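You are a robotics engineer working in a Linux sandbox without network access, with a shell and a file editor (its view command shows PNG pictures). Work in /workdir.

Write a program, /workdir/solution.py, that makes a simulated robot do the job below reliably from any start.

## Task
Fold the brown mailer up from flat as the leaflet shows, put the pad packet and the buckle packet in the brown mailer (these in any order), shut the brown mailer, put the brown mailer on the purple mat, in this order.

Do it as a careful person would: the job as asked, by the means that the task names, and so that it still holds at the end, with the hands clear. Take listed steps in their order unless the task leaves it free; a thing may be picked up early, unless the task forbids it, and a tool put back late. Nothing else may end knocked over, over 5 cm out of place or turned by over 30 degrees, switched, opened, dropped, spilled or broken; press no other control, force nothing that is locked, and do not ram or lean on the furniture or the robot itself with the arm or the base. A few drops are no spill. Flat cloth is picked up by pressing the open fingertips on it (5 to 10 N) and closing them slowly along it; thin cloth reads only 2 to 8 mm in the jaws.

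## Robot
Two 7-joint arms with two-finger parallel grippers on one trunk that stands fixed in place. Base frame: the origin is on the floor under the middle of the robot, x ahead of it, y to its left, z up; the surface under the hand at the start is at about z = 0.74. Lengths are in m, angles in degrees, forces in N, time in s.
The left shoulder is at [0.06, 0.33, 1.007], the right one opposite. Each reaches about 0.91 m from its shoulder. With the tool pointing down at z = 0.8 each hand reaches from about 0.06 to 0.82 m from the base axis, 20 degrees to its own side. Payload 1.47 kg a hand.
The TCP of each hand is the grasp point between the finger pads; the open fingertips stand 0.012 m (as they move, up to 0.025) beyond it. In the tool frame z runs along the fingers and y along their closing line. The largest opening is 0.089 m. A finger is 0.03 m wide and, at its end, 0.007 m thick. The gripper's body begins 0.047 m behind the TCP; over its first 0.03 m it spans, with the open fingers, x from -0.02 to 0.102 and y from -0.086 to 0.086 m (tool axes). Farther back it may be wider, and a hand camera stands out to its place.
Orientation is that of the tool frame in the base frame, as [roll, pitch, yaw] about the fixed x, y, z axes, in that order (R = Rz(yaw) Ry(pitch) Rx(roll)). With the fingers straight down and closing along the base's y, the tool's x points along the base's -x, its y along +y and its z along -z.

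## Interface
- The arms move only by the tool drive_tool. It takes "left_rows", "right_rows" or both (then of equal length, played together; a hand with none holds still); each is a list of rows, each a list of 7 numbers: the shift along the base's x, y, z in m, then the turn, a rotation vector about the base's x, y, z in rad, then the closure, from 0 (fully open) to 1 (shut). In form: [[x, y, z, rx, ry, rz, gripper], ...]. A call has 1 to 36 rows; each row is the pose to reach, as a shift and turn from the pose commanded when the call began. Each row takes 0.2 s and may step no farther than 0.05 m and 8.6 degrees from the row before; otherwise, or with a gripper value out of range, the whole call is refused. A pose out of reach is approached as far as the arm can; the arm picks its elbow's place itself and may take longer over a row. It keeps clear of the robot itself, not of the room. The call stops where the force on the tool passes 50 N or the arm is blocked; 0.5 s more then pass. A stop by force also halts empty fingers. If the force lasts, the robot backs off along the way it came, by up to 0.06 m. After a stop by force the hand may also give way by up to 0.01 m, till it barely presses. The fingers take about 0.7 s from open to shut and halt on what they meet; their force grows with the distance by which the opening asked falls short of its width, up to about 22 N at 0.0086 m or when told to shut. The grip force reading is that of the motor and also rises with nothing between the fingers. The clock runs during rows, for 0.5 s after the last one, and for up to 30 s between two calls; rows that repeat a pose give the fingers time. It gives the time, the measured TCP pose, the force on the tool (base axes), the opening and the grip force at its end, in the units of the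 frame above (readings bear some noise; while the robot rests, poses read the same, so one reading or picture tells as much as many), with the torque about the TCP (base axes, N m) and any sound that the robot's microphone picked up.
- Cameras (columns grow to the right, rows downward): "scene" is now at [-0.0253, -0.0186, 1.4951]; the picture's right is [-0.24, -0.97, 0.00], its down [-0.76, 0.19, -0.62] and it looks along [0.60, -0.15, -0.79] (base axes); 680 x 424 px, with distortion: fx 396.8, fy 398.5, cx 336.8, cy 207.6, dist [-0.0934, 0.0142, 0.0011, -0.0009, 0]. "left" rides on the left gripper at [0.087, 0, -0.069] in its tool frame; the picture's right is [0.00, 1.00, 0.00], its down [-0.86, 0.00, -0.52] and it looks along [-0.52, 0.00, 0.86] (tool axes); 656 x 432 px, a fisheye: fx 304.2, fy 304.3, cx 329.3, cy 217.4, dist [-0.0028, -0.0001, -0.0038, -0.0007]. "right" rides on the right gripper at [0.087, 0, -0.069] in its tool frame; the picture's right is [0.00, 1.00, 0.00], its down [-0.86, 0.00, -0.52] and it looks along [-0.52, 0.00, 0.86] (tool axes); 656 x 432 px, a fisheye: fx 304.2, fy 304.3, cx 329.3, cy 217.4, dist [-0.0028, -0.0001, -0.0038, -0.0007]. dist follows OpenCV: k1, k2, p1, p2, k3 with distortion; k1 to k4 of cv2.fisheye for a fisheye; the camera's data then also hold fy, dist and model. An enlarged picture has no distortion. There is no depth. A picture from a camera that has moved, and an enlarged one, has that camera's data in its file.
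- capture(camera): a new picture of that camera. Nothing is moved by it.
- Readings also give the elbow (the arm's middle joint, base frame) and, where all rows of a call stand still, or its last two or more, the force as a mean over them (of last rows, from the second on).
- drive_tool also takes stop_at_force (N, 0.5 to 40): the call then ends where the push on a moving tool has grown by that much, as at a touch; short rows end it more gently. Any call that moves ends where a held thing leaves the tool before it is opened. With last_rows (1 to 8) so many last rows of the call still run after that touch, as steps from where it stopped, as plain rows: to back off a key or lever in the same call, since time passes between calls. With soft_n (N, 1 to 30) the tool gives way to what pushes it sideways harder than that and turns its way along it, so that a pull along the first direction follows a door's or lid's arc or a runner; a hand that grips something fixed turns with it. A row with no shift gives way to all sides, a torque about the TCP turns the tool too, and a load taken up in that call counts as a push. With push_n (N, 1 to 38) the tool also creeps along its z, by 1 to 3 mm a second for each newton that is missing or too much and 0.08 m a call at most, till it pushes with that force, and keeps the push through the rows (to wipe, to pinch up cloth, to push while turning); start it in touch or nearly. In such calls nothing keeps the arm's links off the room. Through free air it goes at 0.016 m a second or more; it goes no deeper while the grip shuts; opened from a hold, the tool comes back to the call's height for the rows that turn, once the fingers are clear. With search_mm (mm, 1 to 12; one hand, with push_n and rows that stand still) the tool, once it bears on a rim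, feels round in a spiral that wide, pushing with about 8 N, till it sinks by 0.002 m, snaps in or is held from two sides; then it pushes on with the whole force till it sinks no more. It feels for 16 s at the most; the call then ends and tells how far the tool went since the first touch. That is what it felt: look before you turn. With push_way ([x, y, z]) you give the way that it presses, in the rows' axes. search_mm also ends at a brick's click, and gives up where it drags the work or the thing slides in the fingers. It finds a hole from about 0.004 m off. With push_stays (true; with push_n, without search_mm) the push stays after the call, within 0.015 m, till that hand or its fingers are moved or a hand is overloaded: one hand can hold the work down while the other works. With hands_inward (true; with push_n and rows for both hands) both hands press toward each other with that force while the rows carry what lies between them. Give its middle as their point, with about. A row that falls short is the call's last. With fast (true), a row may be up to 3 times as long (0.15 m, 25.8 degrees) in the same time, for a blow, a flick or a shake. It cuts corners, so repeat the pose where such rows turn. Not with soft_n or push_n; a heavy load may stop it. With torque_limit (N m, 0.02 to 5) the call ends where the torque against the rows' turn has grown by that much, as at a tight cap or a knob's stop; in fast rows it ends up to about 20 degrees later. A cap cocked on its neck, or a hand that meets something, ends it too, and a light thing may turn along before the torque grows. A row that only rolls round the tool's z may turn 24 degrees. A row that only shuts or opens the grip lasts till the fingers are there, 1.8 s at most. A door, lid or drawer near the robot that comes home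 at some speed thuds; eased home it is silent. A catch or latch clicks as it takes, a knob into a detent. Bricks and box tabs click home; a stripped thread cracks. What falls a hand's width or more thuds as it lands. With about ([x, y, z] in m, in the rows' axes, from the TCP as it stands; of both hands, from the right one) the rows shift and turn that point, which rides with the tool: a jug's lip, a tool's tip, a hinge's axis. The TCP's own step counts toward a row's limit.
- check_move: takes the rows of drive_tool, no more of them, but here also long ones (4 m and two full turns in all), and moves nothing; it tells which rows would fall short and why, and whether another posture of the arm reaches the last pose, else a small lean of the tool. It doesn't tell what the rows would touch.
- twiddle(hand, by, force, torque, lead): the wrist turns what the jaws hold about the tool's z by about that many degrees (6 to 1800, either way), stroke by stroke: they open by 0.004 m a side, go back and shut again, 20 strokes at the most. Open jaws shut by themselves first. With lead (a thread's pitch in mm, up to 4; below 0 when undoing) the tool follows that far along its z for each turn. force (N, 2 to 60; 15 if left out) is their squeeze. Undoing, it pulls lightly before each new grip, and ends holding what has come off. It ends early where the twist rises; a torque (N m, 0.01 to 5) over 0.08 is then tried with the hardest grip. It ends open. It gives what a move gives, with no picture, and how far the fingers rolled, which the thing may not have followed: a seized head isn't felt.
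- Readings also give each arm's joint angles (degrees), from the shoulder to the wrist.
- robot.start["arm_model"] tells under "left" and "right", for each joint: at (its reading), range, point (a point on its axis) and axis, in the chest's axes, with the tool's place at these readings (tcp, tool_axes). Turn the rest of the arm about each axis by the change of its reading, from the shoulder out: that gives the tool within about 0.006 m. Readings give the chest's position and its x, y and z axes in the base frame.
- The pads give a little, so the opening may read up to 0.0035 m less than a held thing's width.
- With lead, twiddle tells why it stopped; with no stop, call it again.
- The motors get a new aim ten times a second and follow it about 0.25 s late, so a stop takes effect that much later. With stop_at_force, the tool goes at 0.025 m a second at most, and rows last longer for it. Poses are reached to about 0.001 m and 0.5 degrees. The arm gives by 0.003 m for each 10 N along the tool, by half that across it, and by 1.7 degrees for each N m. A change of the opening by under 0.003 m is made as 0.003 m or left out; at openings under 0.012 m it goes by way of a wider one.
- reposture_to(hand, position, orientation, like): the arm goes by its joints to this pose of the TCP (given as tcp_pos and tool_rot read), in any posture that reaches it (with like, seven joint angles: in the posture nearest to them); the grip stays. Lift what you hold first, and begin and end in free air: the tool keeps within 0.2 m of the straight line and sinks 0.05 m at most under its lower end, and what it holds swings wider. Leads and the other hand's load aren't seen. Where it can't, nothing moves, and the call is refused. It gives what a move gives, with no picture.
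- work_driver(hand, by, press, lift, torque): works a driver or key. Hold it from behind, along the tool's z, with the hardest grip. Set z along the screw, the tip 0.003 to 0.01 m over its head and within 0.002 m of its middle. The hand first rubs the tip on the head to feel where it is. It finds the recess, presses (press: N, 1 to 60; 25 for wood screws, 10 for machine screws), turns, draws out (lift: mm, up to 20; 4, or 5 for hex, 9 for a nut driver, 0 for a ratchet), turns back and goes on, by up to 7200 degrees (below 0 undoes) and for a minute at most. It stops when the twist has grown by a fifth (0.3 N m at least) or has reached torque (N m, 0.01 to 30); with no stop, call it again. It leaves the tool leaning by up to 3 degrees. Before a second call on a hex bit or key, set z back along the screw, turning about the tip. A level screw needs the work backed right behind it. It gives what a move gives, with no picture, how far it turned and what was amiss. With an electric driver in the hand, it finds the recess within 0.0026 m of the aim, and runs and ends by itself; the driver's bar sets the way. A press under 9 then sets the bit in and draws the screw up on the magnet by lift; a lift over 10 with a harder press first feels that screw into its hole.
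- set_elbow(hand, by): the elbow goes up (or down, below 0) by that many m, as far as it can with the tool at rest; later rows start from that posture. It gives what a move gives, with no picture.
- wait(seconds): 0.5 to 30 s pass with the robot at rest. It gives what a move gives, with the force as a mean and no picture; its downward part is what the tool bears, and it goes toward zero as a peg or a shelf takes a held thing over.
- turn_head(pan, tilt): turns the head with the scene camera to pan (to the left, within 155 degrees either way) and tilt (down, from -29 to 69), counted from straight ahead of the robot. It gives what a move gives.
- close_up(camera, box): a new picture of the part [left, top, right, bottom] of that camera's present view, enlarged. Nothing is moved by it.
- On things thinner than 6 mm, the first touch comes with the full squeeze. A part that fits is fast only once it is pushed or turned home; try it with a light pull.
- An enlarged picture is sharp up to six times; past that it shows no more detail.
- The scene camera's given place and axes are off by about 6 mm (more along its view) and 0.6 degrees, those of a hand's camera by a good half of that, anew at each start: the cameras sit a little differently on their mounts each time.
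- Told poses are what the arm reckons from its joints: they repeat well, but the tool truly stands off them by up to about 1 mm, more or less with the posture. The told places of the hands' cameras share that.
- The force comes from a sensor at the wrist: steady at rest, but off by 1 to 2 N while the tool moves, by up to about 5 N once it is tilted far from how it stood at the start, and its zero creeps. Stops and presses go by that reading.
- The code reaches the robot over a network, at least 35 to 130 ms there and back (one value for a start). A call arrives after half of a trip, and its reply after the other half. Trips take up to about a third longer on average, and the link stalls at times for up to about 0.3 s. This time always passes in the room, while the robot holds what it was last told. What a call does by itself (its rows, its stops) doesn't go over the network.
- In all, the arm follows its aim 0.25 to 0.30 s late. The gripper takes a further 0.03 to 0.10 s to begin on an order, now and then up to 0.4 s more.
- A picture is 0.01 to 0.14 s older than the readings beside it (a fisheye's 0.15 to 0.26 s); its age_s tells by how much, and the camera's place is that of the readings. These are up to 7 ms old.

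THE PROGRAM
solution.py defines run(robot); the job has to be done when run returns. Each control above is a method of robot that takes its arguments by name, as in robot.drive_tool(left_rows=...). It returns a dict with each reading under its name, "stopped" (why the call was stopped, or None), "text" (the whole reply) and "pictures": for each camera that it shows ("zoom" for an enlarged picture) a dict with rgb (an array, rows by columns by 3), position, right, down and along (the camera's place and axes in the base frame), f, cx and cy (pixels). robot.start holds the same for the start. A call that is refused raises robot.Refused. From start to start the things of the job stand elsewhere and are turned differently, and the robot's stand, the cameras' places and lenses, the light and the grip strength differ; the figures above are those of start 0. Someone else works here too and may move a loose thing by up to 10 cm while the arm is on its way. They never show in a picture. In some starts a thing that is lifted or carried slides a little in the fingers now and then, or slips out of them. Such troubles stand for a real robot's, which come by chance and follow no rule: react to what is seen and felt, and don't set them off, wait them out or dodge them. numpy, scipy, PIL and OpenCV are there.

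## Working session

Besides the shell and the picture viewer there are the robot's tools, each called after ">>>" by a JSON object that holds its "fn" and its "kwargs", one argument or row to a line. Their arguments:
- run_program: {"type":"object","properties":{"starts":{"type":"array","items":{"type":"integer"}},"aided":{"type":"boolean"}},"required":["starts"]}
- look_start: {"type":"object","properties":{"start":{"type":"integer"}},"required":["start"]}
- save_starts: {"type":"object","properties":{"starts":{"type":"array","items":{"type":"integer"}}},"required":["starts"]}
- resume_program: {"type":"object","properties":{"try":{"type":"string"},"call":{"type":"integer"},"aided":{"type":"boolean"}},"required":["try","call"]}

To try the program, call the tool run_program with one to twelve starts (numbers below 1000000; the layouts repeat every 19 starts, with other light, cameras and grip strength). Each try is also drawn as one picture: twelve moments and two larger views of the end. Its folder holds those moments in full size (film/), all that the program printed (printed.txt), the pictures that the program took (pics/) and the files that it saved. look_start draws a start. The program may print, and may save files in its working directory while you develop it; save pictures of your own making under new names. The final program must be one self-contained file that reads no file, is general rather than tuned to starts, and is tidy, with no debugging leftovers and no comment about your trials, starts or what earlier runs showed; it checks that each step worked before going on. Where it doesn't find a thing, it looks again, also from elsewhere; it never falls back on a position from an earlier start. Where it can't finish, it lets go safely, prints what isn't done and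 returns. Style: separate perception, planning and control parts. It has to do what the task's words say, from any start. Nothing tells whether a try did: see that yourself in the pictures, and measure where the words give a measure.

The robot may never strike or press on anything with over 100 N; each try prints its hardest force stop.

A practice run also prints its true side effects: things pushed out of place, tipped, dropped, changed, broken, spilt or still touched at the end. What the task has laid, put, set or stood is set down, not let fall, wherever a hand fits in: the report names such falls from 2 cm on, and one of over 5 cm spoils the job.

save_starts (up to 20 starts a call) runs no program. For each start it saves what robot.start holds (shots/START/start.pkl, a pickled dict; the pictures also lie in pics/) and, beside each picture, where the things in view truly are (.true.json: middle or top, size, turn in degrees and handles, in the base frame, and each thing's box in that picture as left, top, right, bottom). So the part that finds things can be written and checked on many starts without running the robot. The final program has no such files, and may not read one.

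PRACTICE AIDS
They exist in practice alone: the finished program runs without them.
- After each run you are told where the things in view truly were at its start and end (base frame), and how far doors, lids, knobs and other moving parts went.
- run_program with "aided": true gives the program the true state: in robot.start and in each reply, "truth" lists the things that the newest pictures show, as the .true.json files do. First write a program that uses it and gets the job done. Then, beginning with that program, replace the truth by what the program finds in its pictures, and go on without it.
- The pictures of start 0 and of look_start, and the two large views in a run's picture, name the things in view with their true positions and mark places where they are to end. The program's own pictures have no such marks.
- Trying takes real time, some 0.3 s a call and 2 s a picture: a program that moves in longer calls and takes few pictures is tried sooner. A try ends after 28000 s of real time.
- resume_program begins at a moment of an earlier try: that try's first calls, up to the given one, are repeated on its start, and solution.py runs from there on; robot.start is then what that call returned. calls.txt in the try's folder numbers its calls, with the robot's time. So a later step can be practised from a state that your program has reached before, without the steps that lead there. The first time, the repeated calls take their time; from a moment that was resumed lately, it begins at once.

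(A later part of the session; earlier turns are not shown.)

```bash
cd /workdir && cat src/a_geometry.py src/d_control.py; cat log.sh mv.sh sub.py
```

```text
"""Fold a roll-end mailer, pack two packets in it, shut it and put it on the purple mat.

The file has five parts: geometry, perception, planning, control and the job.
Lengths are in mm, angles in degrees, forces in N. The bench frame has x to the robot's right,
y ahead and z up from the table. The mailer's frame has its origin under the middle of its
floor and y toward its lid. A side is -1 for left and +1 for right.
"""
import re
from collections import namedtuple

import cv2
import numpy as np
from scipy import ndimage
from scipy.optimize import least_squares
from scipy.spatial.transform import Rotation

# ================================================================================================
# Geometry
# ================================================================================================

X, Y, Z = np.eye(3)
LEFT, RIGHT = -1, 1
HAND = {LEFT: "left", RIGHT: "right"}
BENCH_AXES = np.array([[0.0, 1, 0], [-1, 0, 0], [0, 0, 1]])
BENCH_ORIGIN = np.array([0, 0, 0.74])


def cosd(angle):
    return np.cos(np.radians(angle))


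def sind(angle):
    return np.sin(np.radians(angle))


def wrap(angle, period=360):
    return (angle + period / 2) % period - period / 2


def azimuth(vector):
    return np.degrees(np.arctan2(vector[1], vector[0]))


def heading(angle):
    return np.array([cosd(angle), sind(angle), 0])


def unit(vector):
    return vector / np.linalg.norm(vector, axis=-1, keepdims=True)


def turn(axis, angle):
    """Rotation matrix about a unit axis."""
    return cv2.Rodrigues(np.radians(angle) * np.asarray(axis, float))[0]


def turn_between(start, end):
    """Rotation vector, in radians, from one orientation to another."""
    return Rotation.from_matrix(end @ start.T).as_rotvec()


def to_bench(point):
    return BENCH_AXES.T @ (np.asarray(point) - BENCH_ORIGIN) * 1000


def to_base(point):
    return BENCH_ORIGIN + BENCH_AXES @ point / 1000


class Place(namedtuple("Place", "x y yaw")):
    """Where a thing stands on the bench, and the frame that goes with it."""

    @property
    def origin(self):
        return np.array([self.x, self.y, 0])

    @property
    def axes(self):
        return turn(Z, self.yaw)

    def outward(self, points):
        """Own coordinates to bench coordinates."""
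        return np.asarray(points) @ self.axes.T + self.origin

    def inward(self, points):
        """Bench coordinates to own coordinates."""
        return (np.asarray(points) - self.origin) @ self.axes

    def near(self, other, distance, angle):
        return (np.linalg.norm(self.origin - other.origin) < distance
                and abs(wrap(self.yaw - other.yaw)) < angle)


BENCH = Place(0, 0, 0)

HALF_CARD = 1.5
Panel = namedtuple("Panel", "parent hinge outward outline")


def die_cut():
    """The panels of the flat blank. Each hangs on its parent by a crease through `hinge`."""
    def both_halves(half):
        return half + [(-x, y) for x, y in reversed(half)]

    panels = {
        "floor": Panel(None, None, None, both_halves([(88.2, -51.5), (88.2, 51.5)])),
        "front": Panel("floor", (0, -51.5), -Y, both_halves(
            [(4, -98.5), (9, -102), (11, -108.5), (85, -108.5), (85, -51.5)])),
        "back": Panel("floor", (0, 51.5), Y, both_halves([(85, 51.5), (85, 108.3)])),
        "lid": Panel("back", (0, 108.3), Y, both_halves([(77, 108.3), (77, 208.1)])),
        "tuck": Panel("lid", (0, 208.1), Y, both_halves(
            [(72.5, 208.1), (72.5, 240), (70, 250), (62.5, 257.5), (52.5, 260)])),
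    }
    right_half = {
        "front ear": ("front", [(84.9, -55), (132, -55), (132, -92), (108, -106.3),
                                (84.9, -106.5)]),
        "back ear": ("back", [(84.9, 55), (132, 55), (132, 92), (108, 106.3), (84.9, 106.5)]),
        "wall": ("floor", [(88.2, -53), (145.3, -53), (145.3, 53), (88.2, 53)]),
        "crest": ("{} wall", [(145.3, -49.5), (152, -49.5), (152, 49.5), (145.3, 49.5)]),
        "liner": ("{} crest", [(152, -49.3), (207.5, -46), (207.5, 46), (152, 49.3)]),
        "wing": ("lid", [(77, 111.5), (87, 113), (96, 118), (106, 127), (116, 140), (125, 154),
                         (125, 186), (77, 203)]),
    }
    for side, word in HAND.items():
        for name, (parent, outline) in right_half.items():
            outline = [(side * x, y) for x, y in outline]
            panels[f"{word} {name}"] = Panel(parent.format(word), outline[0], side * X, outline)
    return panels


PANELS = die_cut()
BLANK_CENTRE, BLANK_RADIUS = np.array([0, 42.5, 0]), 226
MAT_SIZE, MAT_HEIGHT = (220, 170), 2
PACKET_SIZE = {"pad": (75, 48, 17), "buckle": (60, 40, 16)}


class Mailer(namedtuple("Mailer", "place folds")):
    """The mailer's place and the angles of its creases, by panel name."""

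    def folded(self, folds):
        return Mailer(self.place, {**self.folds, **folds})

    def transforms(self):
        """For each panel, the rotation and shift that take the flat blank to the bench."""
        frames = {"floor": (self.place.axes, self.place.origin)}
        for name, panel in PANELS.items():
            if panel.parent:
                fold = turn((panel.outward[1], -panel.outward[0], 0), self.folds.get(name, 0))
                hinge = np.array([*panel.hinge, HALF_CARD])
                axes, shift = frames[panel.parent]
                frames[name] = axes @ fold, axes @ (hinge - fold @ hinge) + shift
        return tuple(np.array(part) for part in zip(*frames.values()))


# ================================================================================================
# Control
# ================================================================================================

class Hitch(Exception):
    """A step went wrong in a way that a new try may mend."""


class GiveUp(Exception):
    """The job cannot be finished."""


def fingertip_length(gap):
    """From the TCP to the fingertips, which reach farther as the jaws shut."""
    return np.sqrt(55.0 ** 2 - (gap / 2 - 9) ** 2) - 29.9


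def tcp_of(pose):
    """A bench pose as the robot takes it: the TCP's position and axes in the base frame."""
    return to_base(pose.tip - fingertip_length(pose.gap) * pose.axes[:, 2]), BENCH_AXES @ pose.axes


class Arms:
    """Moves both hands through poses given in `frame`."""

    def __init__(self, robot):
        self.robot, self.reading, self.frame = robot, robot.start, BENCH
        self.aims = {side: self._measured(side, self.gap(side)) for side in HAND}
        self.zero = {side: np.zeros(3) for side in HAND}

    def _measured(self, side, gap):
        angles = self.reading[f"{HAND[side]}_tool_rot"]
        axes = BENCH_AXES.T @ Rotation.from_euler("xyz", angles, degrees=True).as_matrix()
        tcp = to_bench(self.reading[f"{HAND[side]}_tcp_pos"])
        return Pose(tcp + fingertip_length(gap) * axes[:, 2], axes, gap)

    def gap(self, side):
        return 1000 * self.reading[f"{HAND[side]}_finger_gap"]

    def aimed(self, side):
        return self.aims[side].into(self.frame)

    def relaxed(self, side):
        """The pose at which the hand would stand as it does but press on nothing."""
        return self._measured(side, self.aims[side].gap).into(self.frame)

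    def force(self, side):
        push = np.array(self.reading[f"{HAND[side]}_ft_force"]) - self.zero[side]
        return push @ BENCH_AXES @ self.frame.axes

    def tare(self, side):
        self.zero[side] = np.array(self.reading[f"{HAND[side]}_ft_force"])

    def heard(self, sound):
        return re.search(f"heard.*{sound}", self.reading["text"]) is not None

    def wait(self, seconds):
        self.reading = self.robot.wait(seconds=seconds)

    def follow(self, side, path, **manner):
        return self.move({side: path}, **manner)

    def move(self, paths, step=35, swing=8, holding=False, **options):
        """Play paths, by side, together. Tells whether a touch (stop_at_force) ended them."""
        rows = self._rows(paths, step, swing)
        while rows:
            count = 1
            while count < min(len(rows), 36) and all(
                    self.aims[side].angle_to(pose) < 170 for side, pose in rows[count].items()):
                count += 1
            self.reading = self.robot.drive_tool(**options, **{
                f"{HAND[side]}_rows": [self._row(side, row[side]) for row in rows[:count]]
                for side in paths})
            why = self.reading["stopped"]
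            if not why and "out of reach" not in self.reading["text"]:
                self.aims.update(rows[count - 1])
                rows = rows[count:]
                continue
            at_row = re.search(r"row (\d+)", why or "")
            done = min(int(at_row.group(1)), count) if at_row else count
            self._resume_from(rows[:done])
            if not why:
                if max(np.linalg.norm(self.aims[s].tip - rows[done - 1][s].tip) for s in paths) > 12:
                    raise Hitch("a pose is out of reach")
                rows = rows[done:]
            elif "left the tool" in why:
                if holding:
                    raise Hitch("the load slipped from the fingers")
                rows = rows[done - 1:]
            elif "stop_at_force" in options:
                return True
            else:
                raise Hitch(why)
        return False

    def _rows(self, paths, step, swing):
        """The paths as bench poses, with as many in between as the steps' limits call for."""
        rows, last = [], {side: self.aims[side] for side in paths}
        for index in range(max(map(len, paths.values()))):
            goal = {side: path[min(index, len(path) - 1)].out_of(self.frame)
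                    for side, path in paths.items()}
            count = int(np.ceil(max(
                max(np.linalg.norm(pose.tip - last[side].tip) / step, 1,
                    pose.angle_to(last[side]) / swing, abs(pose.gap - last[side].gap) / 25)
                for side, pose in goal.items()) - 1e-6))
            rows += [{side: last[side].toward(goal[side], (k + 1) / count) for side in paths}
                     for k in range(count)]
            last = goal
        return rows

    def _row(self, side, pose):
        (start, start_axes), (end, end_axes) = tcp_of(self.aims[side]), tcp_of(pose)
        closure = np.clip(1 - pose.gap / FULL_GAP, 0, 1)
        return np.r_[end - start, turn_between(start_axes, end_axes), closure].tolist()

    def _resume_from(self, rows):
        """After a call that fell short, take over the pose that the robot now holds."""
        for side, pose in rows[-1].items():
            measured = self._measured(side, pose.gap)
            if "row's line" in self.reading["text"]:
                line = [self.aims[side]] + [row[side] for row in rows]
                measured = min((a.toward(b, s) for a, b in zip(line, line[1:])
                                for s in np.linspace(0, 1, 21)),
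                               key=lambda p: np.linalg.norm(p.tip - measured.tip))
            self.aims[side] = measured

    def repose(self, side, pose, posture=None, frame=None):
        """Go through free air by the joints, into a known posture. The jaws stay as they are."""
        pose = pose.out_of(frame or self.frame).but(gap=self.aims[side].gap)
        position, axes = tcp_of(pose)
        try:
            self.reading = self.robot.reposture_to(
                hand=HAND[side], position=position.tolist(),
                orientation=Rotation.from_matrix(axes).as_euler("xyz", degrees=True).tolist(),
                like=[float(angle) for angle in posture or elbow_out(side, pose)])
        except self.robot.Refused as refusal:
            raise Hitch(str(refusal)) from refusal
        self.aims[side] = self._measured(side, pose.gap) if self.reading["stopped"] else pose
        if self.reading["stopped"]:
            raise Hitch(self.reading["stopped"])

    def stand_aside(self, *sides, pose=ASIDE):
        for side in sides:
            goal = pose.on(side)
            if np.linalg.norm(self.aims[side].tip - goal.tip) > 1:
                self.repose(side, goal, frame=BENCH)

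    def press(self, side, pose, force):
        """Come down on a point from above and bear on it, without pushing it sideways."""
        touching = pose.moved(z=finger_reach(pose.axes, -Z, pose.gap))
        self.tare(side)
        self.follow(side, [touching.moved(z=z) for z in (25, 6, 1, -3)])
        for _ in range(3):
            felt = self.force(side)
            deeper = np.clip((force - felt[2]) / 2.2, -3, 5)
            if abs(deeper) < 1 and np.linalg.norm(felt[:2]) < 2:
                break
            yielding = felt[:2] / 2 * (1 + deeper / max(felt[2] / 2.2, 2))
            self.follow(side, [self.aimed(side).moved(*yielding, -deeper)] * 2)

    def lift(self, side, height):
        eased = self.aimed(side).but(*self.relaxed(side).tip)
        self.follow(side, [eased, eased.moved(z=4), eased.but(z=max(height, eased.tip[2] + 4))])

    def crack(self, side, peel):
        """Break a flat flap's crease. Gives the inset at which the pad meets its edge."""
        self.follow(side, [peel.hover(50), peel.hover(8)])
        self.tare(side)
        inset = 0.9 * peel.push
        self.follow(side, peel.meet(inset), step=8)
        inset += np.clip((peel.push + 1 - self.force(side) @ peel.flap.flat) / 1.5, -2, 4)
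        self.follow(side, peel.bite(inset))
        touch = inset - self.force(side) @ peel.flap.flat / 1.8
        for quarter in range(4):
            self.follow(side, [peel.at(inset + peel.give * s / 4, peel.crack * (quarter + s) / 4)
                               for s in (0.25, 0.5, 0.75, 1)])
            push = self.force(side) @ peel.flap.along(peel.crack * (quarter + 1) / 4)
            if push < 1:
                self.lift(side, 100)
                raise Hitch("the pad lost the flap's edge")
            inset += peel.give / 4 + np.clip((peel.push - push) / 2, -1.5, 2.5)
        self.follow(side, peel.lower(inset), step=10)
        return touch

    def crease(self, side, bend, leave, seconds):
        """Overbend a panel and hold it there, so that the card takes a set."""
        self.follow(side, bend)
        self.wait(seconds)
        self.follow(side, leave)


#!/bin/bash
cd /workdir; d=${1:-$(ls -d runs/* | tail -1)}; cat $(find $d -name log.txt)
#!/bin/bash
# mv.sh run from to [noJ]
awk -v a=$2 -v b=$3 '{n=substr($1,2)+0} n>=a&&n<=b' /workdir/runs/$1/moves.txt | if [ -n "$4" ]; then cat; else sed 's/ J[-0-9,]*//g'; fi | cut -c1-260
FILES=dict(G='/workdir/src/a_geometry.py',P='/workdir/src/b_perception.py',C='/workdir/src/c_planning.py',D='/workdir/src/d_control.py',J='/workdir/src/e_job.py',W='/workdir/dev/wrap.py')
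def sub(f,a,b):
    f=FILES.get(f,f); s=open(f).read(); assert s.count(a)==1,(f,a,s.count(a)); open(f,'w').write(s.replace(a,b))
def between(f,a,z,b):
    f=FILES.get(f,f); s=open(f).read(); assert s.count(a)==1,(f,a,s.count(a)); i=s.index(a); j=s.index(z,i+1); open(f,'w').write(s[:i]+b+s[j:])
```

```bash
cd /workdir && ./mk "truth=True,tries=2" && tail -2 solution.py
```

```text
    except Exception: log(' | '.join(l.strip()[-110:] for l in _tb.format_exc().split('\n')[3:] if l.strip().startswith('File') or not l.startswith(' ')))
CFG.update(truth=True,tries=2)
```

>>> {"fn": "run_program", "kwargs": {
  "starts": [10,8,0,9],
  "aided": true
}}

```text
start 10: the program ran to its end; ended at 340 s after 149 calls; force stops 1, the hardest at 56 N; side effects: none; picture: runs/055_start10/film.png
truly, at the start (base frame, m): brown mailer middle [0.483, 0.019, 0.741], turned -103.0 degrees; pad packet middle [0.728, 0.32, 0.748], turned -75.0 degrees; brown mailer inside top [0.486, 0.018, 0.743], turned -103.0 degrees; buckle packet middle [0.71, 0.427, 0.748], turned -177.0 degrees; purple mat top [0.57, -0.35, 0.742], turned -90.0 degrees; brown mailer right wall top middle [0.449, -0.126, 0.741], turned to -0.0 degrees (shut 90.0, open 0.0); brown mailer right outer wall middle [0.456, -0.095, 0.741], turned to -0.0 degrees (shut 90.0, open 0.0); brown mailer right inner wall middle [0.441, -0.156, 0.741], turned to -0.0 degrees (shut 90.0, open 0.0); brown mailer right front ear middle [0.382, -0.068, 0.741], turned to -0.0 degrees (shut 90.0, open 0.0); brown mailer right back ear middle [0.535, -0.104, 0.741], turned to 0.0 degrees (shut 90.0, open 0.0); brown mailer front wall middle [0.405, 0.037, 0.741], turned to 0.0 degrees (shut 90.0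, open 0.0); brown mailer back wall middle [0.561, 0.0, 0.741], turned to -0.0 degrees (shut 90.0, open 0.0); brown mailer right lid wing middle [0.615, -0.113, 0.741], turned to 0.0 degrees (shut 90.0, open 0.0); lamp box middle [0.46, 0.771, 0.761], turned -3.0 degrees; brown mailer lid middle [0.637, -0.017, 0.741], turned to -0.0 degrees (shut 90.0, open 0.0); pad box middle [0.46, 0.859, 0.756], turned -2.0 degrees
truly, at the end (base frame, m): brown mailer middle [0.465, -0.007, 0.741], turned -92.0 degrees; pad packet middle [0.728, 0.32, 0.748], turned -75.0 degrees; brown mailer inside top [0.469, -0.007, 0.743], turned -92.0 degrees; buckle packet middle [0.71, 0.427, 0.748], turned -177.0 degrees; purple mat top [0.57, -0.35, 0.742], turned -90.0 degrees; brown mailer right wall top middle [0.46, -0.139, 0.782], turned to 36.5 degrees (shut 90.0, open 0.0); brown mailer left inner wall middle [0.469, 0.114, 0.814], turned to -10.6 degrees (shut 90.0, open 0.0); brown mailer right inner wall middle [0.461, -0.117, 0.801], turned to 68.7 degrees (shut 90.0, open 0.0); brown mailer right lid wing middle [0.53, -0.107, 0.847], turned to 0.4 degrees (shut 90.0, open 0.0); brown mailer left wall top middle [0.47, 0.121, 0.784], turned to 69.3 degrees (shut 90.0, open 0.0); brown mailer left lid wing middle [0.537, 0.088, 0.847], turned to -0.9 degrees (shut 90.0, open 0.0); brown mailer right outer wall middle [0.461, -0.117, 0.76], turned to 40.0 degrees (shut 90.0, open 0.0); brown mailer right front ear middle [0.428, -0.091, 0.772], turned to 88.0 degrees (shut 90.0, open 0.0); brown mailer right back ear middle [0.495, -0.094, 0.772], turned to 86.7 degrees (shut 90.0, open 0.0); brown mailer left outer wall middle [0.469, 0.102, 0.761], turned to 44.0 degrees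 (shut 90.0, open 0.0); brown mailer left front ear middle [0.434, 0.078, 0.772], turned to 95.1 degrees (shut 90.0, open 0.0)
truly, parts that move: brown mailer right wall top turns from 90 (shut) to 0 (open) degrees: -0 at the start, -0 to 72.1 on the way, 36.5 at the end; brown mailer right outer wall turns from 90 (shut) to 0 (open) degrees: -0 at the start, -0 to 90.4 on the way, 40 at the end; brown mailer right inner wall turns from 90 (shut) to 0 (open) degrees: -0 at the start, -0 to 121.3 on the way, 68.7 at the end; brown mailer right front ear turns from 90 (shut) to 0 (open) degrees: -0 at the start, -57.7 to 162.3 on the way, 88 at the end; brown mailer right back ear turns from 90 (shut) to 0 (open) degrees: 0 at the start, -51.3 to 157 on the way, 86.7 at the end; brown mailer front wall turns from 90 (shut) to 0 (open) degrees: 0 at the start, -0.1 to 154.7 on the way, 81.1 at the end; brown mailer back wall turns from 90 (shut) to 0 (open) degrees: -0 at the start, -0 to 155.2 on the way, 80.5 at the end; brown mailer right lid wing turns from 90 (shut) to 0 (open) degrees: 0 at the start, 0 to 1.4 on the way, 0.4 at the end

start 8: the program ran to its end; ended at 271 s after 130 calls; force stops 0; side effects: spares box is still touched; picture: runs/055_start8/film.png
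truly, at the start (base frame, m): brown mailer middle [0.43, -0.156, 0.742], turned -60.0 degrees; pad packet middle [0.345, 0.15, 0.748], turned 4.0 degrees; brown mailer inside top [0.434, -0.154, 0.743], turned -60.0 degrees; buckle packet middle [0.55, 0.197, 0.748], turned -36.0 degrees; purple mat top [0.47, -0.45, 0.742], turned -90.0 degrees; brown mailer right inner wall middle [0.52, -0.311, 0.743], turned to 0.0 degrees (shut 90.0, open 0.0); brown mailer right wall top middle [0.505, -0.285, 0.743], turned to 0.0 degrees (shut 90.0, open 0.0); brown mailer right outer wall middle [0.489, -0.257, 0.742], turned to 1.1 degrees (shut 90.0, open 0.0); brown mailer right front ear middle [0.416, -0.288, 0.742], turned to -0.0 degrees (shut 90.0, open 0.0); brown mailer left lid wing middle [0.518, 0.008, 0.742], turned to 0.0 degrees (shut 90.0, open 0.0); brown mailer left back ear middle [0.444, -0.024, 0.742], turned to 0.0 degrees (shut 90.0, open 0.0); brown mailer right back ear middle [0.552, -0.209, 0.742], turned to -0.0 degrees (shut 90.0, open 0.0); brown mailer left inner wall middle [0.34, 0.0, 0.742], turned to 0.0 degrees (shut 90.0, open 0.0); brown mailer left wall top middle [0.355, -0.027, 0.742], turned to 0.0 degrees (shut 90.0, open 0.0); brown mailer left outer wall middle [0.371, -0.055, 0.742], turned to 0.0 degrees (shut 90.0, open 0.0); brown mailer lid middle [0.567, -0.076, 0.742], turned to -0.0 degrees (shut 90.0, open 0.0)
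truly, at the end (base frame, m): brown mailer middle [0.379, -0.004, 0.741], turned -89.0 degrees; pad packet middle [0.451, 0.297, 0.748], turned 0.0 degrees; brown mailer inside top [0.383, -0.004, 0.743], turned -89.0 degrees; buckle packet middle [0.573, 0.249, 0.748], turned -37.0 degrees; purple mat top [0.47, -0.45, 0.742], turned -90.0 degrees; brown mailer left outer wall middle [0.376, 0.113, 0.742], turned to 0.1 degrees (shut 90.0, open 0.0); brown mailer front wall middle [0.321, -0.005, 0.769], turned to 78.0 degrees (shut 90.0, open 0.0); brown mailer left front ear middle [0.308, 0.099, 0.766], turned to -31.0 degrees (shut 90.0, open 0.0); brown mailer back wall middle [0.437, -0.002, 0.769], turned to 76.4 degrees (shut 90.0, open 0.0); brown mailer left back ear middle [0.442, 0.103, 0.766], turned to -22.5 degrees (shut 90.0, open 0.0); brown mailer left wall top middle [0.375, 0.145, 0.742], turned to -0.6 degrees (shut 90.0, open 0.0); brown mailer right inner wall middle [0.383, -0.183, 0.742], turned to 0.2 degrees (shut 90.0, open 0.0); brown mailer right wall top middle [0.382, -0.153, 0.742], turned to -0.1 degrees (shut 90.0, open 0.0); brown mailer right front ear middle [0.313, -0.109, 0.766], turned to -31.0 degrees (shut 90.0, open 0.0); brown mailer right outer wall middle [0.381, -0.121, 0.742], turned to 0.0 degrees (shut 90.0, open 0.0); brown mailer left lid wing middle [0.452, 0.096, 0.846], turned to -1.0 degrees (shut 90.0, open 0.0)
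truly, parts that move: brown mailer right inner wall turns from 90 (shut) to 0 (open) degrees: 0 at the start, 0 to 0.2 on the way, 0.2 at the end; brown mailer right wall top turns from 90 (shut) to 0 (open) degrees: 0 at the start, -0.1 to 0.1 on the way, -0.1 at the end; brown mailer right outer wall turns from 90 (shut) to 0 (open) degrees: 1.1 at the start, 0 to 1.1 on the way, 0 at the end; brown mailer right front ear turns from 90 (shut) to 0 (open) degrees: -0 at the start, -60 to 0.1 on the way, -31 at the end; brown mailer left lid wing turns from 90 (shut) to 0 (open) degrees: 0 at the start, -5.2 to 0.1 on the way, -1 at the end; brown mailer left back ear turns from 90 (shut) to 0 (open) degrees: 0 at the start, -50.2 to 0.3 on the way, -22.5 at the end; brown mailer right back ear turns from 90 (shut) to 0 (open) degrees: -0 at the start, -50.2 to 156.1 on the way, 155.8 at the end; brown mailer left inner wall turns from 90 (shut) to 0 (open) degrees: 0 at the start, 0 to 0.6 on the way, 0.6 at the end

start 0: the program ran to its end; ended at 461 s after 224 calls; force stops 0; side effects: none; picture: runs/055_start0/film.png
truly, at the start (base frame, m): brown mailer middle [0.697, -0.086, 0.741], turned 92.0 degrees; pad packet middle [0.518, 0.122, 0.748], turned -80.0 degrees; brown mailer inside top [0.693, -0.086, 0.743], turned 92.0 degrees; buckle packet middle [0.478, 0.209, 0.748], turned -5.0 degrees; purple mat top [0.62, -0.45, 0.742], turned -90.0 degrees; brown mailer right lid wing middle [0.535, 0.006, 0.741], turned to 0.0 degrees (shut 90.0, open 0.0); brown mailer left lid wing middle [0.542, -0.189, 0.741], turned to 0.0 degrees (shut 90.0, open 0.0); brown mailer right back ear middle [0.615, 0.019, 0.741], turned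 to 0.0 degrees (shut 90.0, open 0.0); brown mailer tuck flap middle [0.464, -0.094, 0.741], turned to -0.0 degrees (shut 90.0, open 0.0); brown mailer lid middle [0.539, -0.091, 0.741], turned to -0.0 degrees (shut 90.0, open 0.0); brown mailer left back ear middle [0.623, -0.196, 0.741], turned to 0.0 degrees (shut 90.0, open 0.0); brown mailer right inner wall middle [0.691, 0.094, 0.741], turned to -0.0 degrees (shut 90.0, open 0.0); brown mailer right wall top middle [0.692, 0.063, 0.741], turned to -0.0 degrees (shut 90.0, open 0.0); brown mailer right outer wall middle [0.693, 0.031, 0.741], turned to -0.0 degrees (shut 90.0, open 0.0); brown mailer back wall middle [0.617, -0.089, 0.741], turned to -0.0 degrees (shut 90.0, open 0.0); brown mailer left wall top middle [0.703, -0.235, 0.741], turned to -0.0 degrees (shut 90.0, open 0.0)
truly, at the end (base frame, m): brown mailer middle [0.455, -0.009, 0.741], turned -94.0 degrees; pad packet middle [0.571, 0.294, 0.748], turned -80.0 degrees; brown mailer inside top [0.459, -0.009, 0.743], turned -94.0 degrees; buckle packet middle [0.45, 0.272, 0.748], turned -6.0 degrees; purple mat top [0.62, -0.45, 0.742], turned -90.0 degrees; brown mailer right lid wing middle [0.5, -0.11, 0.849], turned to 0.3 degrees (shut 90.0, open 0.0); brown mailer left lid wing middle [0.513, 0.085, 0.849], turned to 1.2 degrees (shut 90.0, open 0.0); brown mailer right wall top middle [0.449, -0.094, 0.799], turned to 87.1 degrees (shut 90.0, open 0.0); brown mailer right outer wall middle [0.449, -0.097, 0.77], turned to 89.5 degrees (shut 90.0, open 0.0); brown mailer left wall top middle [0.461, 0.076, 0.799], turned to 80.8 degrees (shut 90.0, open 0.0); brown mailer right inner wall middle [0.449, -0.09, 0.771], turned to 92.1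 degrees (shut 90.0, open 0.0); brown mailer right back ear middle [0.478, -0.096, 0.769], turned to 89.4 degrees (shut 90.0, open 0.0); brown mailer right front ear middle [0.42, -0.091, 0.769], turned to 89.4 degrees (shut 90.0, open 0.0); brown mailer left outer wall middle [0.461, 0.08, 0.77], turned to 89.6 degrees (shut 90.0, open 0.0); brown mailer left front ear middle [0.432, 0.078, 0.769], turned to 89.4 degrees (shut 90.0, open 0.0); brown mailer left inner wall middle [0.461, 0.073, 0.772], turned to 98.4 degrees (shut 90.0, open 0.0)
truly, parts that move: brown mailer right lid wing turns from 90 (shut) to 0 (open) degrees: 0 at the start, -0.1 to 1.4 on the way, 0.3 at the end; brown mailer left lid wing turns from 90 (shut) to 0 (open) degrees: 0 at the start, -4.9 to 1.2 on the way, 1.2 at the end; brown mailer right back ear turns from 90 (shut) to 0 (open) degrees: 0 at the start, -51.5 to 157.5 on the way, 89.4 at the end; brown mailer tuck flap turns from 90 (shut) to 0 (open) degrees: -0 at the start, -0 to 0.1 on the way, 0 at the end; brown mailer lid turns from 90 (shut) to 0 (open) degrees: -0 at the start, -4.2 to 13.8 on the way, 1 at the end; brown mailer left back ear turns from 90 (shut) to 0 (open) degrees: 0 at the start, -51.5 to 159.8 on the way, 89.5 at the end; brown mailer right inner wall turns from 90 (shut) to 0 (open) degrees: -0 at the start, -1.1 to 121 on the way, 92.1 at the end; brown mailer right wall top turns from 90 (shut) to 0 (open) degrees: -0 at the start, -0.9 to 88.4 on the way, 87.1 at the end

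start 9: the program ran to its end; ended at 275 s after 129 calls; force stops 1, the hardest at 50 N; side effects: spares box is still touched; picture: runs/055_start9/film.png
truly, at the start (base frame, m): brown mailer middle [0.458, -0.076, 0.741], turned -19.0 degrees; pad packet middle [0.355, 0.307, 0.748], turned 22.0 degrees; brown mailer inside top [0.46, -0.072, 0.743], turned -19.0 degrees; buckle packet middle [0.64, 0.28, 0.748], turned 134.0 degrees; purple mat top [0.47, -0.35, 0.742], turned -90.0 degrees; brown mailer left lid wing middle [0.418, 0.106, 0.741], turned to 0.0 degrees (shut 90.0, open 0.0); brown mailer front wall middle [0.432, -0.151, 0.741], turned to 0.0 degrees (shut 90.0, open 0.0); brown mailer tuck flap middle [0.535, 0.144, 0.741], turned to -0.0 degrees (shut 90.0, open 0.0); brown mailer lid middle [0.51, 0.074, 0.741], turned to -0.0 degrees (shut 90.0, open 0.0); brown mailer left front ear middle [0.331, -0.115, 0.741], turned to -0.0 degrees (shut 90.0, open 0.0); brown mailer right front ear middle [0.534, -0.186, 0.741], turned to -0.0 degrees (shut 90.0, open 0.0); brown mailer left back ear middle [0.383, 0.034, 0.741], turned to 0.0 degrees (shut 90.0, open 0.0); brown mailer back wall middle [0.485, 0.0, 0.741], turned to -0.0 degrees (shut 90.0, open 0.0); brown mailer left outer wall middle [0.348, -0.038, 0.741], turned to -0.0 degrees (shut 90.0, open 0.0); brown mailer right outer wall middle [0.569, -0.115, 0.741], turned to -0.0 degrees (shut 90.0, open 0.0); brown mailer left wall top middle [0.318, -0.027, 0.741], turned to -0.0 degrees (shut 90.0, open 0.0)
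truly, at the end (base frame, m): brown mailer middle [0.387, -0.006, 0.741], turned -89.0 degrees; pad packet middle [0.355, 0.307, 0.748], turned 22.0 degrees; brown mailer inside top [0.391, -0.006, 0.743], turned -89.0 degrees; buckle packet middle [0.64, 0.28, 0.748], turned 134.0 degrees; purple mat top [0.47, -0.35, 0.742], turned -90.0 degrees; brown mailer left outer wall middle [0.386, 0.111, 0.742], turned to 0.1 degrees (shut 90.0, open 0.0); brown mailer front wall middle [0.33, -0.007, 0.769], turned to 78.8 degrees (shut 90.0, open 0.0); brown mailer left front ear middle [0.317, 0.097, 0.766], turned to -33.8 degrees (shut 90.0, open 0.0); brown mailer back wall middle [0.446, -0.005, 0.769], turned to 76.0 degrees (shut 90.0, open 0.0); brown mailer left back ear middle [0.453, 0.1, 0.765], turned to -24.6 degrees (shut 90.0, open 0.0); brown mailer left wall top middle [0.385, 0.143, 0.742], turned to -0.5 degrees (shut 90.0, open 0.0); brown mailer right front ear middle [0.319, -0.11, 0.766], turned to -33.7 degrees (shut 90.0, open 0.0); brown mailer right inner wall middle [0.389, -0.186, 0.742], turned to 0.2 degrees (shut 90.0, open 0.0); brown mailer right wall top middle [0.389, -0.155, 0.742], turned to 0.0 degrees (shut 90.0, open 0.0); brown mailer right outer wall middle [0.389, -0.123, 0.741], turned to 0.0 degrees (shut 90.0, open 0.0); brown mailer left lid wing middle [0.463, 0.093, 0.846], turned to -1.0 degrees (shut 90.0, open 0.0)
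truly, parts that move: brown mailer left lid wing turns from 90 (shut) to 0 (open) degrees: 0 at the start, -4.5 to 0.1 on the way, -1 at the end; brown mailer front wall turns from 90 (shut) to 0 (open) degrees: 0 at the start, -0.1 to 156.7 on the way, 78.8 at the end; brown mailer tuck flap turns from 90 (shut) to 0 (open) degrees: -0 at the start, -0 to 0.1 on the way, 0 at the end; brown mailer lid turns from 90 (shut) to 0 (open) degrees: -0 at the start, -5.8 to 13.9 on the way, 1.5 at the end; brown mailer left front ear turns from 90 (shut) to 0 (open) degrees: -0 at the start, -64.5 to -0 on the way, -33.8 at the end; brown mailer right front ear turns from 90 (shut) to 0 (open) degrees: -0 at the start, -64.5 to 0.1 on the way, -33.7 at the end; brown mailer left back ear turns from 90 (shut) to 0 (open) degrees: 0 at the start, -54.2 to 0.2 on the way, -24.6 at the end; brown mailer back wall turns from 90 (shut) to 0 (open) degrees: -0 at the start, -0 to 156 on the way, 76 at the end
```

```bash
cd /workdir; for s in 10 0; do echo == $s; ./log.sh runs/055_start$s | grep -v "track err\|packet " | cut -c1-250; done; for s in 8 9; do echo == $s; ./log.sh runs/055_start$s | tail -14| cut -c1-330; done
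```

```text
== 10
#0 t=0 real=0 lay the blank out
  #5 find -24.2,492.7,-13.5 err -5.2,10.0,-0.3
  #8 find -23.4,492.4,-13.4 err -4.5,9.7,-0.1
  #10 find -26.1,459.2,-4.6 err -4.1,10.1,0.1
  #12 find -3.7,475.4,-1.4 err -4.1,9.4,-0.2
  #24 calib True err 0.9,-0.5,-0.0
#24 t=48 real=94 fold the front wall up
  #50 read 93 {'fron': 89, 'LFE': -29, 'RFE': -29}
#50 t=105 real=243 fold the back wall up
  #83 read 92 {'back': 88, 'LBE': -23, 'RBE': -23}
  #83 read 70 {'fron': 77}
#83 t=182 real=431 fold the right ears in
  #99 read 76 {'back': 75}
  #99 read 80 {'fron': 80}
  #99 read 96 {'RBE': 91}
  #99 read 104 {'RFE': 94}
#99 t=217 real=495 roll the right wall over
  #100 read flat {'RW': 0, 'RC': 0, 'RL': 0}
#116 t=259 real=601 fold the left ears in
  #125 read 82 {'back': 80}
  #125 read 82 {'fron': 81}
  #125 read 96 {'LBE': 93}
  #125 read 96 {'LFE': 95}
#125 t=287 real=685 roll the left wall over
  #126 read flat {'LW': 0, 'LC': 0, 'LL': 0}
  #138 ['roll_side'] ['stopped in row 23 (left hand): the force on the tool passed its limit at 56 N (the readings are from after the stop); the commanded pose is now the measured one']
  #138 HITCH stopped in row 23 (left hand): the force on the tool passed its limit at 56 N (the readings are from after the stop); the commanded pose is now the measured one
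  #144 read sprung {'LW': 44, 'LC': 69, 'LL': -11}
  #146 TRACK FAIL err -6.3,-1.3,-1.0
  #149 find 6.5,464.6,-2.1 err -0.2,-0.0,0.1
  #149 HITCH the mailer is not where it was
GIVEUP the mailer is not where it was
== 0
#0 t=0 real=0 lay the blank out
  #5 find 88.3,700.4,-177.6 err 2.3,3.4,0.3
  #31 find 88.0,700.4,-177.6 err 2.0,3.3,0.2
  #35 find -60.0,566.8,-94.6 err 2.6,0.8,0.4
  #39 find -18.4,545.6,-45.0 err 2.1,0.7,0.3
  #42 find -2.8,486.4,-10.3 err 4.2,0.0,0.7
  #44 find -9.1,465.8,-3.2 err 4.0,-0.0,0.8
  #56 calib True err 0.2,-0.8,0.6
#56 t=126 real=310 fold the front wall up
  #82 read 90 {'fron': 88, 'LFE': -28, 'RFE': -28}
#82 t=179 real=436 fold the back wall up
  #115 read 92 {'back': 88, 'LBE': -23, 'RBE': -23}
  #115 read 70 {'fron': 77}
#115 t=252 real=589 fold the right ears in
  #131 read 78 {'back': 76}
  #131 read 80 {'fron': 80}
  #131 read 96 {'RBE': 90}
  #131 read 100 {'RFE': 94}
#131 t=285 real=674 roll the right wall over
  #132 read flat {'RW': 0, 'RC': 0, 'RL': 0}
#148 t=324 real=793 fold the left ears in
  #157 read 82 {'back': 80}
  #157 read 82 {'fron': 80}
  #157 read 92 {'LBE': 91}
  #157 read 96 {'LFE': 95}
#157 t=351 real=869 roll the left wall over
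  #158 read flat {'LW': 0, 'LC': 0, 'LL': 0}
#171 t=386 real=952 square the walls
  #175 read sprung {'LW': 50, 'LC': 44, 'LL': 60}
  #180 read 88 {'back': 86}
  #180 read 88 {'fron': 87}
#180 t=403 real=1000 lock the side walls
  #181 read sprung {'LW': 50, 'LC': 44, 'LL': 60}
  #191 ['lock_sides'] ['heard: click']
  #194 ['let_go', 'lock_sides'] ['heard: click']
  #199 read rolled {'LW': 90, 'LC': 82, 'LL': 97}
  #200 read rolled {'RW': 90, 'RC': 81, 'RL': 98}
  #200 HITCH a side wall did not lock
  #201 read rolled {'RW': 90, 'RC': 81, 'RL': 98}
  #223 read rolled {'LW': 90, 'LC': 81, 'LL': 98}
  #224 read rolled {'RW': 90, 'RC': 87, 'RL': 92}
  #224 HITCH a side wall did not lock
GIVEUP a side wall did not lock
== 8
  #86 read 93 {'fron': 90, 'LFE': -31, 'RFE': -31}
#86 t=175 real=399 fold the back wall up
  #88 track err -0.0,-1.2,-0.1
  #94 track err -0.0,-1.3,-0.1
  #118 read 92 {'back': 88, 'LBE': -22, 'RBE': -22}
  #118 read 74 {'fron': 78}
#118 t=248 real=553 fold the right ears in
  #120 track err 0.5,-0.6,-0.0
  #125 track err 0.3,-1.0,-0.0
  #129 ['crease', 'fold_ears'] ["right hand out of reach, approached as far as the arm can: row 2 (row 2: the arm would meet the robot's body; short by 0.024 m and 2.0 degrees)"]
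  #129 HITCH a pose is out of reach
  #130 ['withdraw'] ["right hand out of reach, approached as far as the arm can: row 4 (row 4: the arm would meet the robot's body; short by 0.03 m and 0.0 degrees)"]
  #130 HITCH a pose is out of reach
File "solution.py", line 1334, in <lambda> | File "solution.py", line 1555, in fold_ears | File "solution.py", line 1315, in crease | File "solution.py", line 1189, in follow | File "solution.py", line 1212, in move | <run_path>.Hitch: a pose is out of reach |  | During handling of the above exception, another exception occurred
== 9
  #84 read 93 {'fron': 90, 'LFE': -34, 'RFE': -34}
#84 t=180 real=430 fold the back wall up
  #86 track err 0.7,-1.3,0.1
  #91 track err 0.8,-1.2,0.1
  #116 read 92 {'back': 88, 'LBE': -25, 'RBE': -25}
  #116 read 76 {'fron': 79}
#116 t=252 real=580 fold the right ears in
  #118 track err 0.7,-0.9,0.1
  #124 track err 0.7,-1.0,0.1
  #128 ['crease', 'fold_ears'] ["right hand out of reach, approached as far as the arm can: row 2 (row 2: the arm would meet the robot's body; short by 0.016 m and 1.0 degrees)"]
  #128 HITCH a pose is out of reach
  #129 ['withdraw'] ["right hand out of reach, approached as far as the arm can: row 4 (row 4: the arm would meet the robot's body; short by 0.03 m and 0.0 degrees)"]
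  #129 HITCH a pose is out of reach
File "solution.py", line 1334, in <lambda> | File "solution.py", line 1555, in fold_ears | File "solution.py", line 1315, in crease | File "solution.py", line 1189, in follow | File "solution.py", line 1212, in move | <run_path>.Hitch: a pose is out of reach |  | During handling of the above exception, another exception occurred
```

```bash
cd /workdir && ./mv.sh 055_start0 158 224; echo; ./mv.sh 055_start10 100 116 J | tail -8; ./mv.sh 055_start10 126 143 J; echo; ./mv.sh 055_start8 122 130 J
```

```text
#160 roll_side l -183.0,-26.8,103.4 g59.5 F0.0,0.5,0.4 |  box -14.5,463.0,-5.1
#161 crack<roll_side l -182.6,-27.4,11.7 g59.5 F0.0,0.5,0.5 | 
#162 crack<roll_side l -177.1,-26.3,3.6 g61.2 F-5.4,0.4,3.5 | 
#163 crack<roll_side l -176.3,-26.3,3.4 g60.9 F-4.2,-0.3,3.1 | 
#164 crack<roll_side l -173.1,-27.1,25.3 g60.5 F-3.2,0.8,0.3 | LW=7 LC=7 LL=6
#165 crack<roll_side l -165.1,-26.9,46.0 g60.5 F-3.3,0.6,0.9 | LW=13 LC=11 LL=10
#166 crack<roll_side l -154.1,-27.1,65.1 g60.5 F-2.1,0.5,0.5 | LW=21 LC=14 LL=13
#167 crack<roll_side l -138.6,-27.1,81.0 g60.5 F-2.1,0.3,0.8 | LW=32
#168 crack<roll_side l -180.8,-27.9,22.2 g59.5 F0.1,0.4,0.1 | LW=13 LC=1 LL=1
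#169 roll_side l -46.8,-19.9,60.7 g8.0 F0.4,-0.3,1.1 | LW=81 LC=80 LL=19 LFE=89 LBE=89
#170 roll_side l -86.0,-19.9,22.8 g9.5 F-2.4,0.4,-2.4 | LW=90 LC=69 LL=111 RC=62
#171 roll_side l -85.6,-19.6,19.0 g9.1 F-3.9,0.1,2.0 | 
#172 let_go<square_walls l -85.5,-20.2,104.9 g84.3 F0.0,0.4,0.3 | LW=50 LC=44 LL=60 LFE=87
#173 let_go<square_walls l -169.6,-35.7,120.5 g84.3 F0.1,0.2,0.2 | 
#174 repose<stand_aside l -233.8,-43.2,170.5 g84.3 F0.3,0.2,0.3 | 
#177 square_walls l -60.4,-71.3,45.0 g0.0 F-0.2,-2.1,0.4 |  box -14.8,465.3,-6.3
#178 square_walls l -170.1,-83.1,120.5 g0.0 F0.1,0.5,0.4 | fron=87 back=86 box -14.9,463.6,-5.6
#179 repose<stand_aside l -233.4,-43.7,169.7 g0.0 F0.3,-0.1,0.2 | LBE=87
#183 roll_side<lock_sides l -85.5,-20.2,22.8 g9.1 F-2.3,0.1,0.2 | LW=90 LC=70 LL=110 LFE=90 LBE=90 RL=117
#184 roll_side<lock_sides l -86.1,-20.0,19.6 g9.1 F-3.9,-1.0,4.3 | 
#185 lock_sides l -86.1,-19.9,19.6 g9.1 F-3.4,-2.3,9.3 r 84.2,-19.5,21.2 g9.1 F-0.4,0.3,11.7 | 
#186 lock_sides l -86.1,-19.9,19.6 g9.1 F-2.8,-1.6,14.5 r 84.2,-19.5,21.2 g9.1 F-0.6,1.2,16.9 | 
#187 lock_sides l -86.1,-19.8,19.5 g9.1 F-1.5,-2.4,19.4 r 84.2,-19.4,21.1 g9.1 F-2.6,0.5,21.9 | 
#188 lock_sides l -86.0,-19.8,19.3 g9.1 F0.1,-3.0,24.2 r 84.3,-19.4,20.9 g9.1 F-2.8,1.1,26.8 | 
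#189 lock_sides l -85.9,-19.4,17.9 g9.5 F1.3,-2.3,26.9 r 84.3,-19.4,19.5 g9.1 F-6.3,1.8,26.9 | LC=79 LL=102 RC=64
#190 lock_sides l -85.9,-19.4,16.5 g9.5 F5.4,-1.7,26.9 r 84.2,-19.4,16.6 g9.5 F-7.8,3.0,27.4 | RL=114
#191 lock_sides l -85.8,-19.2,13.3 g9.5 F7.0,-1.2,27.4 r 84.5,-19.7,14.7 g9.5 F-12.0,3.9,27.3 | LC=81 LL=100 RC=67
#192 wait<lock_sides  | LC=83 LL=98 RC=71 RL=109
#193 let_go<lock_sides l -95.9,-23.7,99.0 g84.3 F0.2,0.1,0.5 | LWg=1 RC=76 RL=104 box -13.1,462.3,-5.1 tilt 2
#194 let_go<lock_sides l -170.3,-37.4,120.6 g84.3 F0.3,0.1,0.3 | RC=80 RL=100 tilt 2
#195 repose<stand_aside l -233.5,-45.0,170.5 g84.3 F0.2,0.2,0.2 | fron=89 back=89 RC=82 RL=98 tilt 2
#196 let_go<lock_sides r 96.9,-24.5,99.1 g84.3 F0.2,0.1,0.0 |  box -3.2,459.2,-5.1
#197 let_go<lock_sides r 168.7,-39.2,120.4 g84.3 F0.2,-0.4,0.0 | 
#198 repose<stand_aside r 264.4,1.9,170.2 g84.3 F-0.1,0.0,0.1 | 
#202 repose<hold_wall l -165.2,-46.2,115.4 g84.3 F-0.3,0.7,0.3 | 
#204 hold_wall<hold_for l -84.3,-17.9,25.7 g9.5 F-3.3,-1.5,10.2 | 
#206 roll_side<lock_sides r 84.9,-20.3,24.6 g30.4 F0.2,0.1,-0.1 |  box -1.9,460.1,-4.7
#207 roll_side<lock_sides r 85.3,-20.1,24.5 g9.5 F1.0,0.6,2.4 | 
#208 roll_side<lock_sides r 85.1,-20.0,24.5 g9.5 F5.2,-2.9,16.7 | 
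#209 lock_sides r 85.0,-20.0,24.4 g9.5 F6.1,-4.3,23.1 | 
#210 lock_sides r 85.1,-19.9,24.0 g9.5 F4.2,-3.6,27.0 | 
#211 lock_sides r 85.1,-19.5,22.2 g9.5 F0.7,-1.6,27.0 | 
#212 lock_sides r 85.2,-19.4,20.0 g9.5 F-2.1,0.8,26.3 | 
#213 lock_sides r 85.3,-19.7,17.4 g9.5 F-3.9,0.5,26.8 | 
#214 lock_sides r 85.3,-19.5,14.8 g9.5 F-7.7,2.2,26.9 | 
#215 lock_sides r 85.2,-20.0,12.7 g9.5 F-9.8,2.8,25.9 | 
#216 wait<lock_sides  | RC=85 RL=96
#217 let_go<lock_sides l -86.0,-49.9,104.6 g29.7 F-0.6,0.1,0.1 | LC=81 RC=86 RL=94 box -0.6,459.1,-4.0
#218 let_go<lock_sides l -170.1,-64.6,120.2 g29.7 F0.2,0.6,0.4 | 
#219 repose<stand_aside l -246.0,-37.5,170.0 g29.7 F0.1,0.5,0.5 | RC=88 RL=92
#220 let_go<lock_sides r 96.9,-23.5,96.6 g84.3 F0.3,0.2,0.1 |  box 8.8,455.0,-4.0
#221 let_go<lock_sides r 170.1,-38.8,119.9 g84.3 F0.0,0.1,0.0 | 
#222 repose<stand_aside r 252.8,-0.6,170.3 g84.3 F0.0,0.0,0.0 | 

#109 crack<roll_side r 138.8,-26.8,79.7 g60.4 F2.7,0.5,1.3 J-64,58,94,137,-62,63,-108 | RW=26 RC=24
#110 crack<roll_side r 181.9,-26.5,22.7 g60.0 F0.1,0.2,0.1 J-68,60,85,141,-71,58,-110 | RW=9 RC=9 RL=1
#111 roll_side r 46.9,-19.5,60.6 g8.4 F-0.4,0.2,1.6 J-32,52,81,120,-59,68,-99 | RW=79 RC=72 RL=31 RBE=87
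#112 roll_side r 85.4,-19.2,21.9 g9.2 F1.4,-0.1,-3.9 J-41,55,79,127,-66,62,-100 | RW=90 RC=58 RL=121 RFE=90 RBE=90 box 2.2,463.4,-4.0
#113 roll_side r 85.3,-19.1,21.0 g9.2 F4.9,-2.9,8.2 J-41,55,79,127,-66,62,-100 | 
#114 lift<let_go l -44.2,-3.1,85.2 g0.0 F-0.1,0.0,0.2 J-49,26,76,142,-14,14,-129 | back=77
#115 let_go<roll_side l -169.6,-18.8,120.1 g0.0 F-0.3,0.2,0.0 J-92,36,101,149,-21,28,-138 |  box 0.2,463.8,-3.3
#116 repose<stand_aside l -249.1,-38.5,169.7 g0.0 F0.3,0.1,-0.1 J-84,53,111,133,-49,78,-98 | 
#128 roll_side l -182.0,-26.9,103.5 g60.0 F0.4,-0.2,0.3 J-70,61,98,134,-60,69,-122 | 
#129 crack<roll_side l -182.8,-27.4,11.6 g60.0 F0.2,0.0,-0.1 J-65,63,82,136,-72,59,-119 | 
#130 crack<roll_side l -176.8,-26.2,4.1 g61.2 F-5.7,-0.8,5.6 J-63,63,80,136,-73,59,-117 | 
#131 crack<roll_side l -176.1,-26.6,4.1 g60.7 F-4.1,0.1,5.1 J-63,63,80,136,-73,59,-117 | 
#132 crack<roll_side l -173.5,-26.8,25.2 g60.4 F-2.5,0.1,-0.2 J-64,62,84,136,-70,60,-118 | LW=7 LC=5 LL=5
#133 crack<roll_side l -165.7,-27.5,45.7 g60.4 F-2.6,0.5,0.0 J-64,61,88,135,-67,62,-118 | LW=13 LC=11 LL=10
#134 crack<roll_side l -154.2,-27.2,64.7 g60.4 F-2.7,0.0,0.6 J-63,61,90,134,-65,64,-117 | LW=21 LC=14 LL=13
#135 crack<roll_side l -139.8,-27.0,80.6 g60.4 F-2.6,0.2,1.2 J-62,60,92,133,-63,66,-116 | LW=29 LC=17
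#136 crack<roll_side l -181.9,-27.7,22.5 g60.0 F0.0,-0.2,-0.1 J-66,62,84,136,-70,60,-119 | LW=11 LC=5 LL=1
#137 roll_side l -47.1,-20.5,60.7 g7.9 F1.0,-0.1,1.2 J-33,54,82,119,-61,70,-106 | LW=77 LC=82 LL=22 LFE=90 LBE=86
#138 roll_side l -73.3,-17.6,52.8 g49.9 F-3.0,-1.6,5.9 J-36,54,81,122,-62,69,-107 | LW=59 LC=116 LL=-10 LFE=110 LBE=110 RC=62 box 2.2,465.9,-3.3
#139 withdraw l -67.3,-17.8,140.0 g61.9 F0.4,0.1,0.3 J-41,50,92,118,-54,76,-110 | 
#140 repose<stand_aside l -248.7,-36.8,169.9 g61.9 F0.2,-0.1,0.0 J-83,53,110,133,-50,78,-98 | LFE=95 LBE=93
#141 let_go<withdraw r 85.9,-17.8,108.6 g83.5 F0.6,0.0,-0.2 J-47,51,91,125,-57,69,-104 | RW=51 RC=39 RL=72 RFE=88 RBE=87 box 4.7,465.3,-3.4
#142 let_go<withdraw r 170.4,-32.4,122.5 g83.5 F0.4,0.2,-0.2 J-68,53,102,136,-56,71,-110 | LC=69
#143 repose<stand_aside r 250.4,-9.0,170.2 g83.5 F0.4,0.2,0.0 J-83,54,110,133,-51,78,-98 | LW=44

#122 press<hold_down l -45.2,-2.1,4.6 g0.0 F-0.8,0.9,4.2 J-51,53,70,147,-102,24,-56 | 
#123 press<hold_down l -45.1,-1.9,3.9 g0.0 F-0.4,-0.7,13.7 J-51,54,70,146,-103,24,-56 | 
#124 press<hold_down l -45.2,-1.9,3.8 g0.0 F-1.2,0.4,17.0 J-51,54,70,147,-104,24,-55 | 
#126 crease<fold_ears r 53.0,28.8,20.3 g0.0 F0.2,-0.5,0.3 J-69,86,74,153,-129,47,-66 | back=78 RBE=156
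#127 wait<crease  | 
#128 crease<fold_ears r 171.4,13.2,84.8 g0.0 F-0.4,0.2,-0.3 J-104,72,83,163,-82,30,-112 | 
#129 crease<fold_ears r 156.3,-15.7,85.0 g0.0 F-0.4,0.3,-0.2 J-106,69,86,168,-87,29,-106 | 
#130 withdraw r 156.0,-15.7,84.4 g24.9 F-0.4,0.2,-0.3 J-106,69,86,168,-87,29,-106 | 
```

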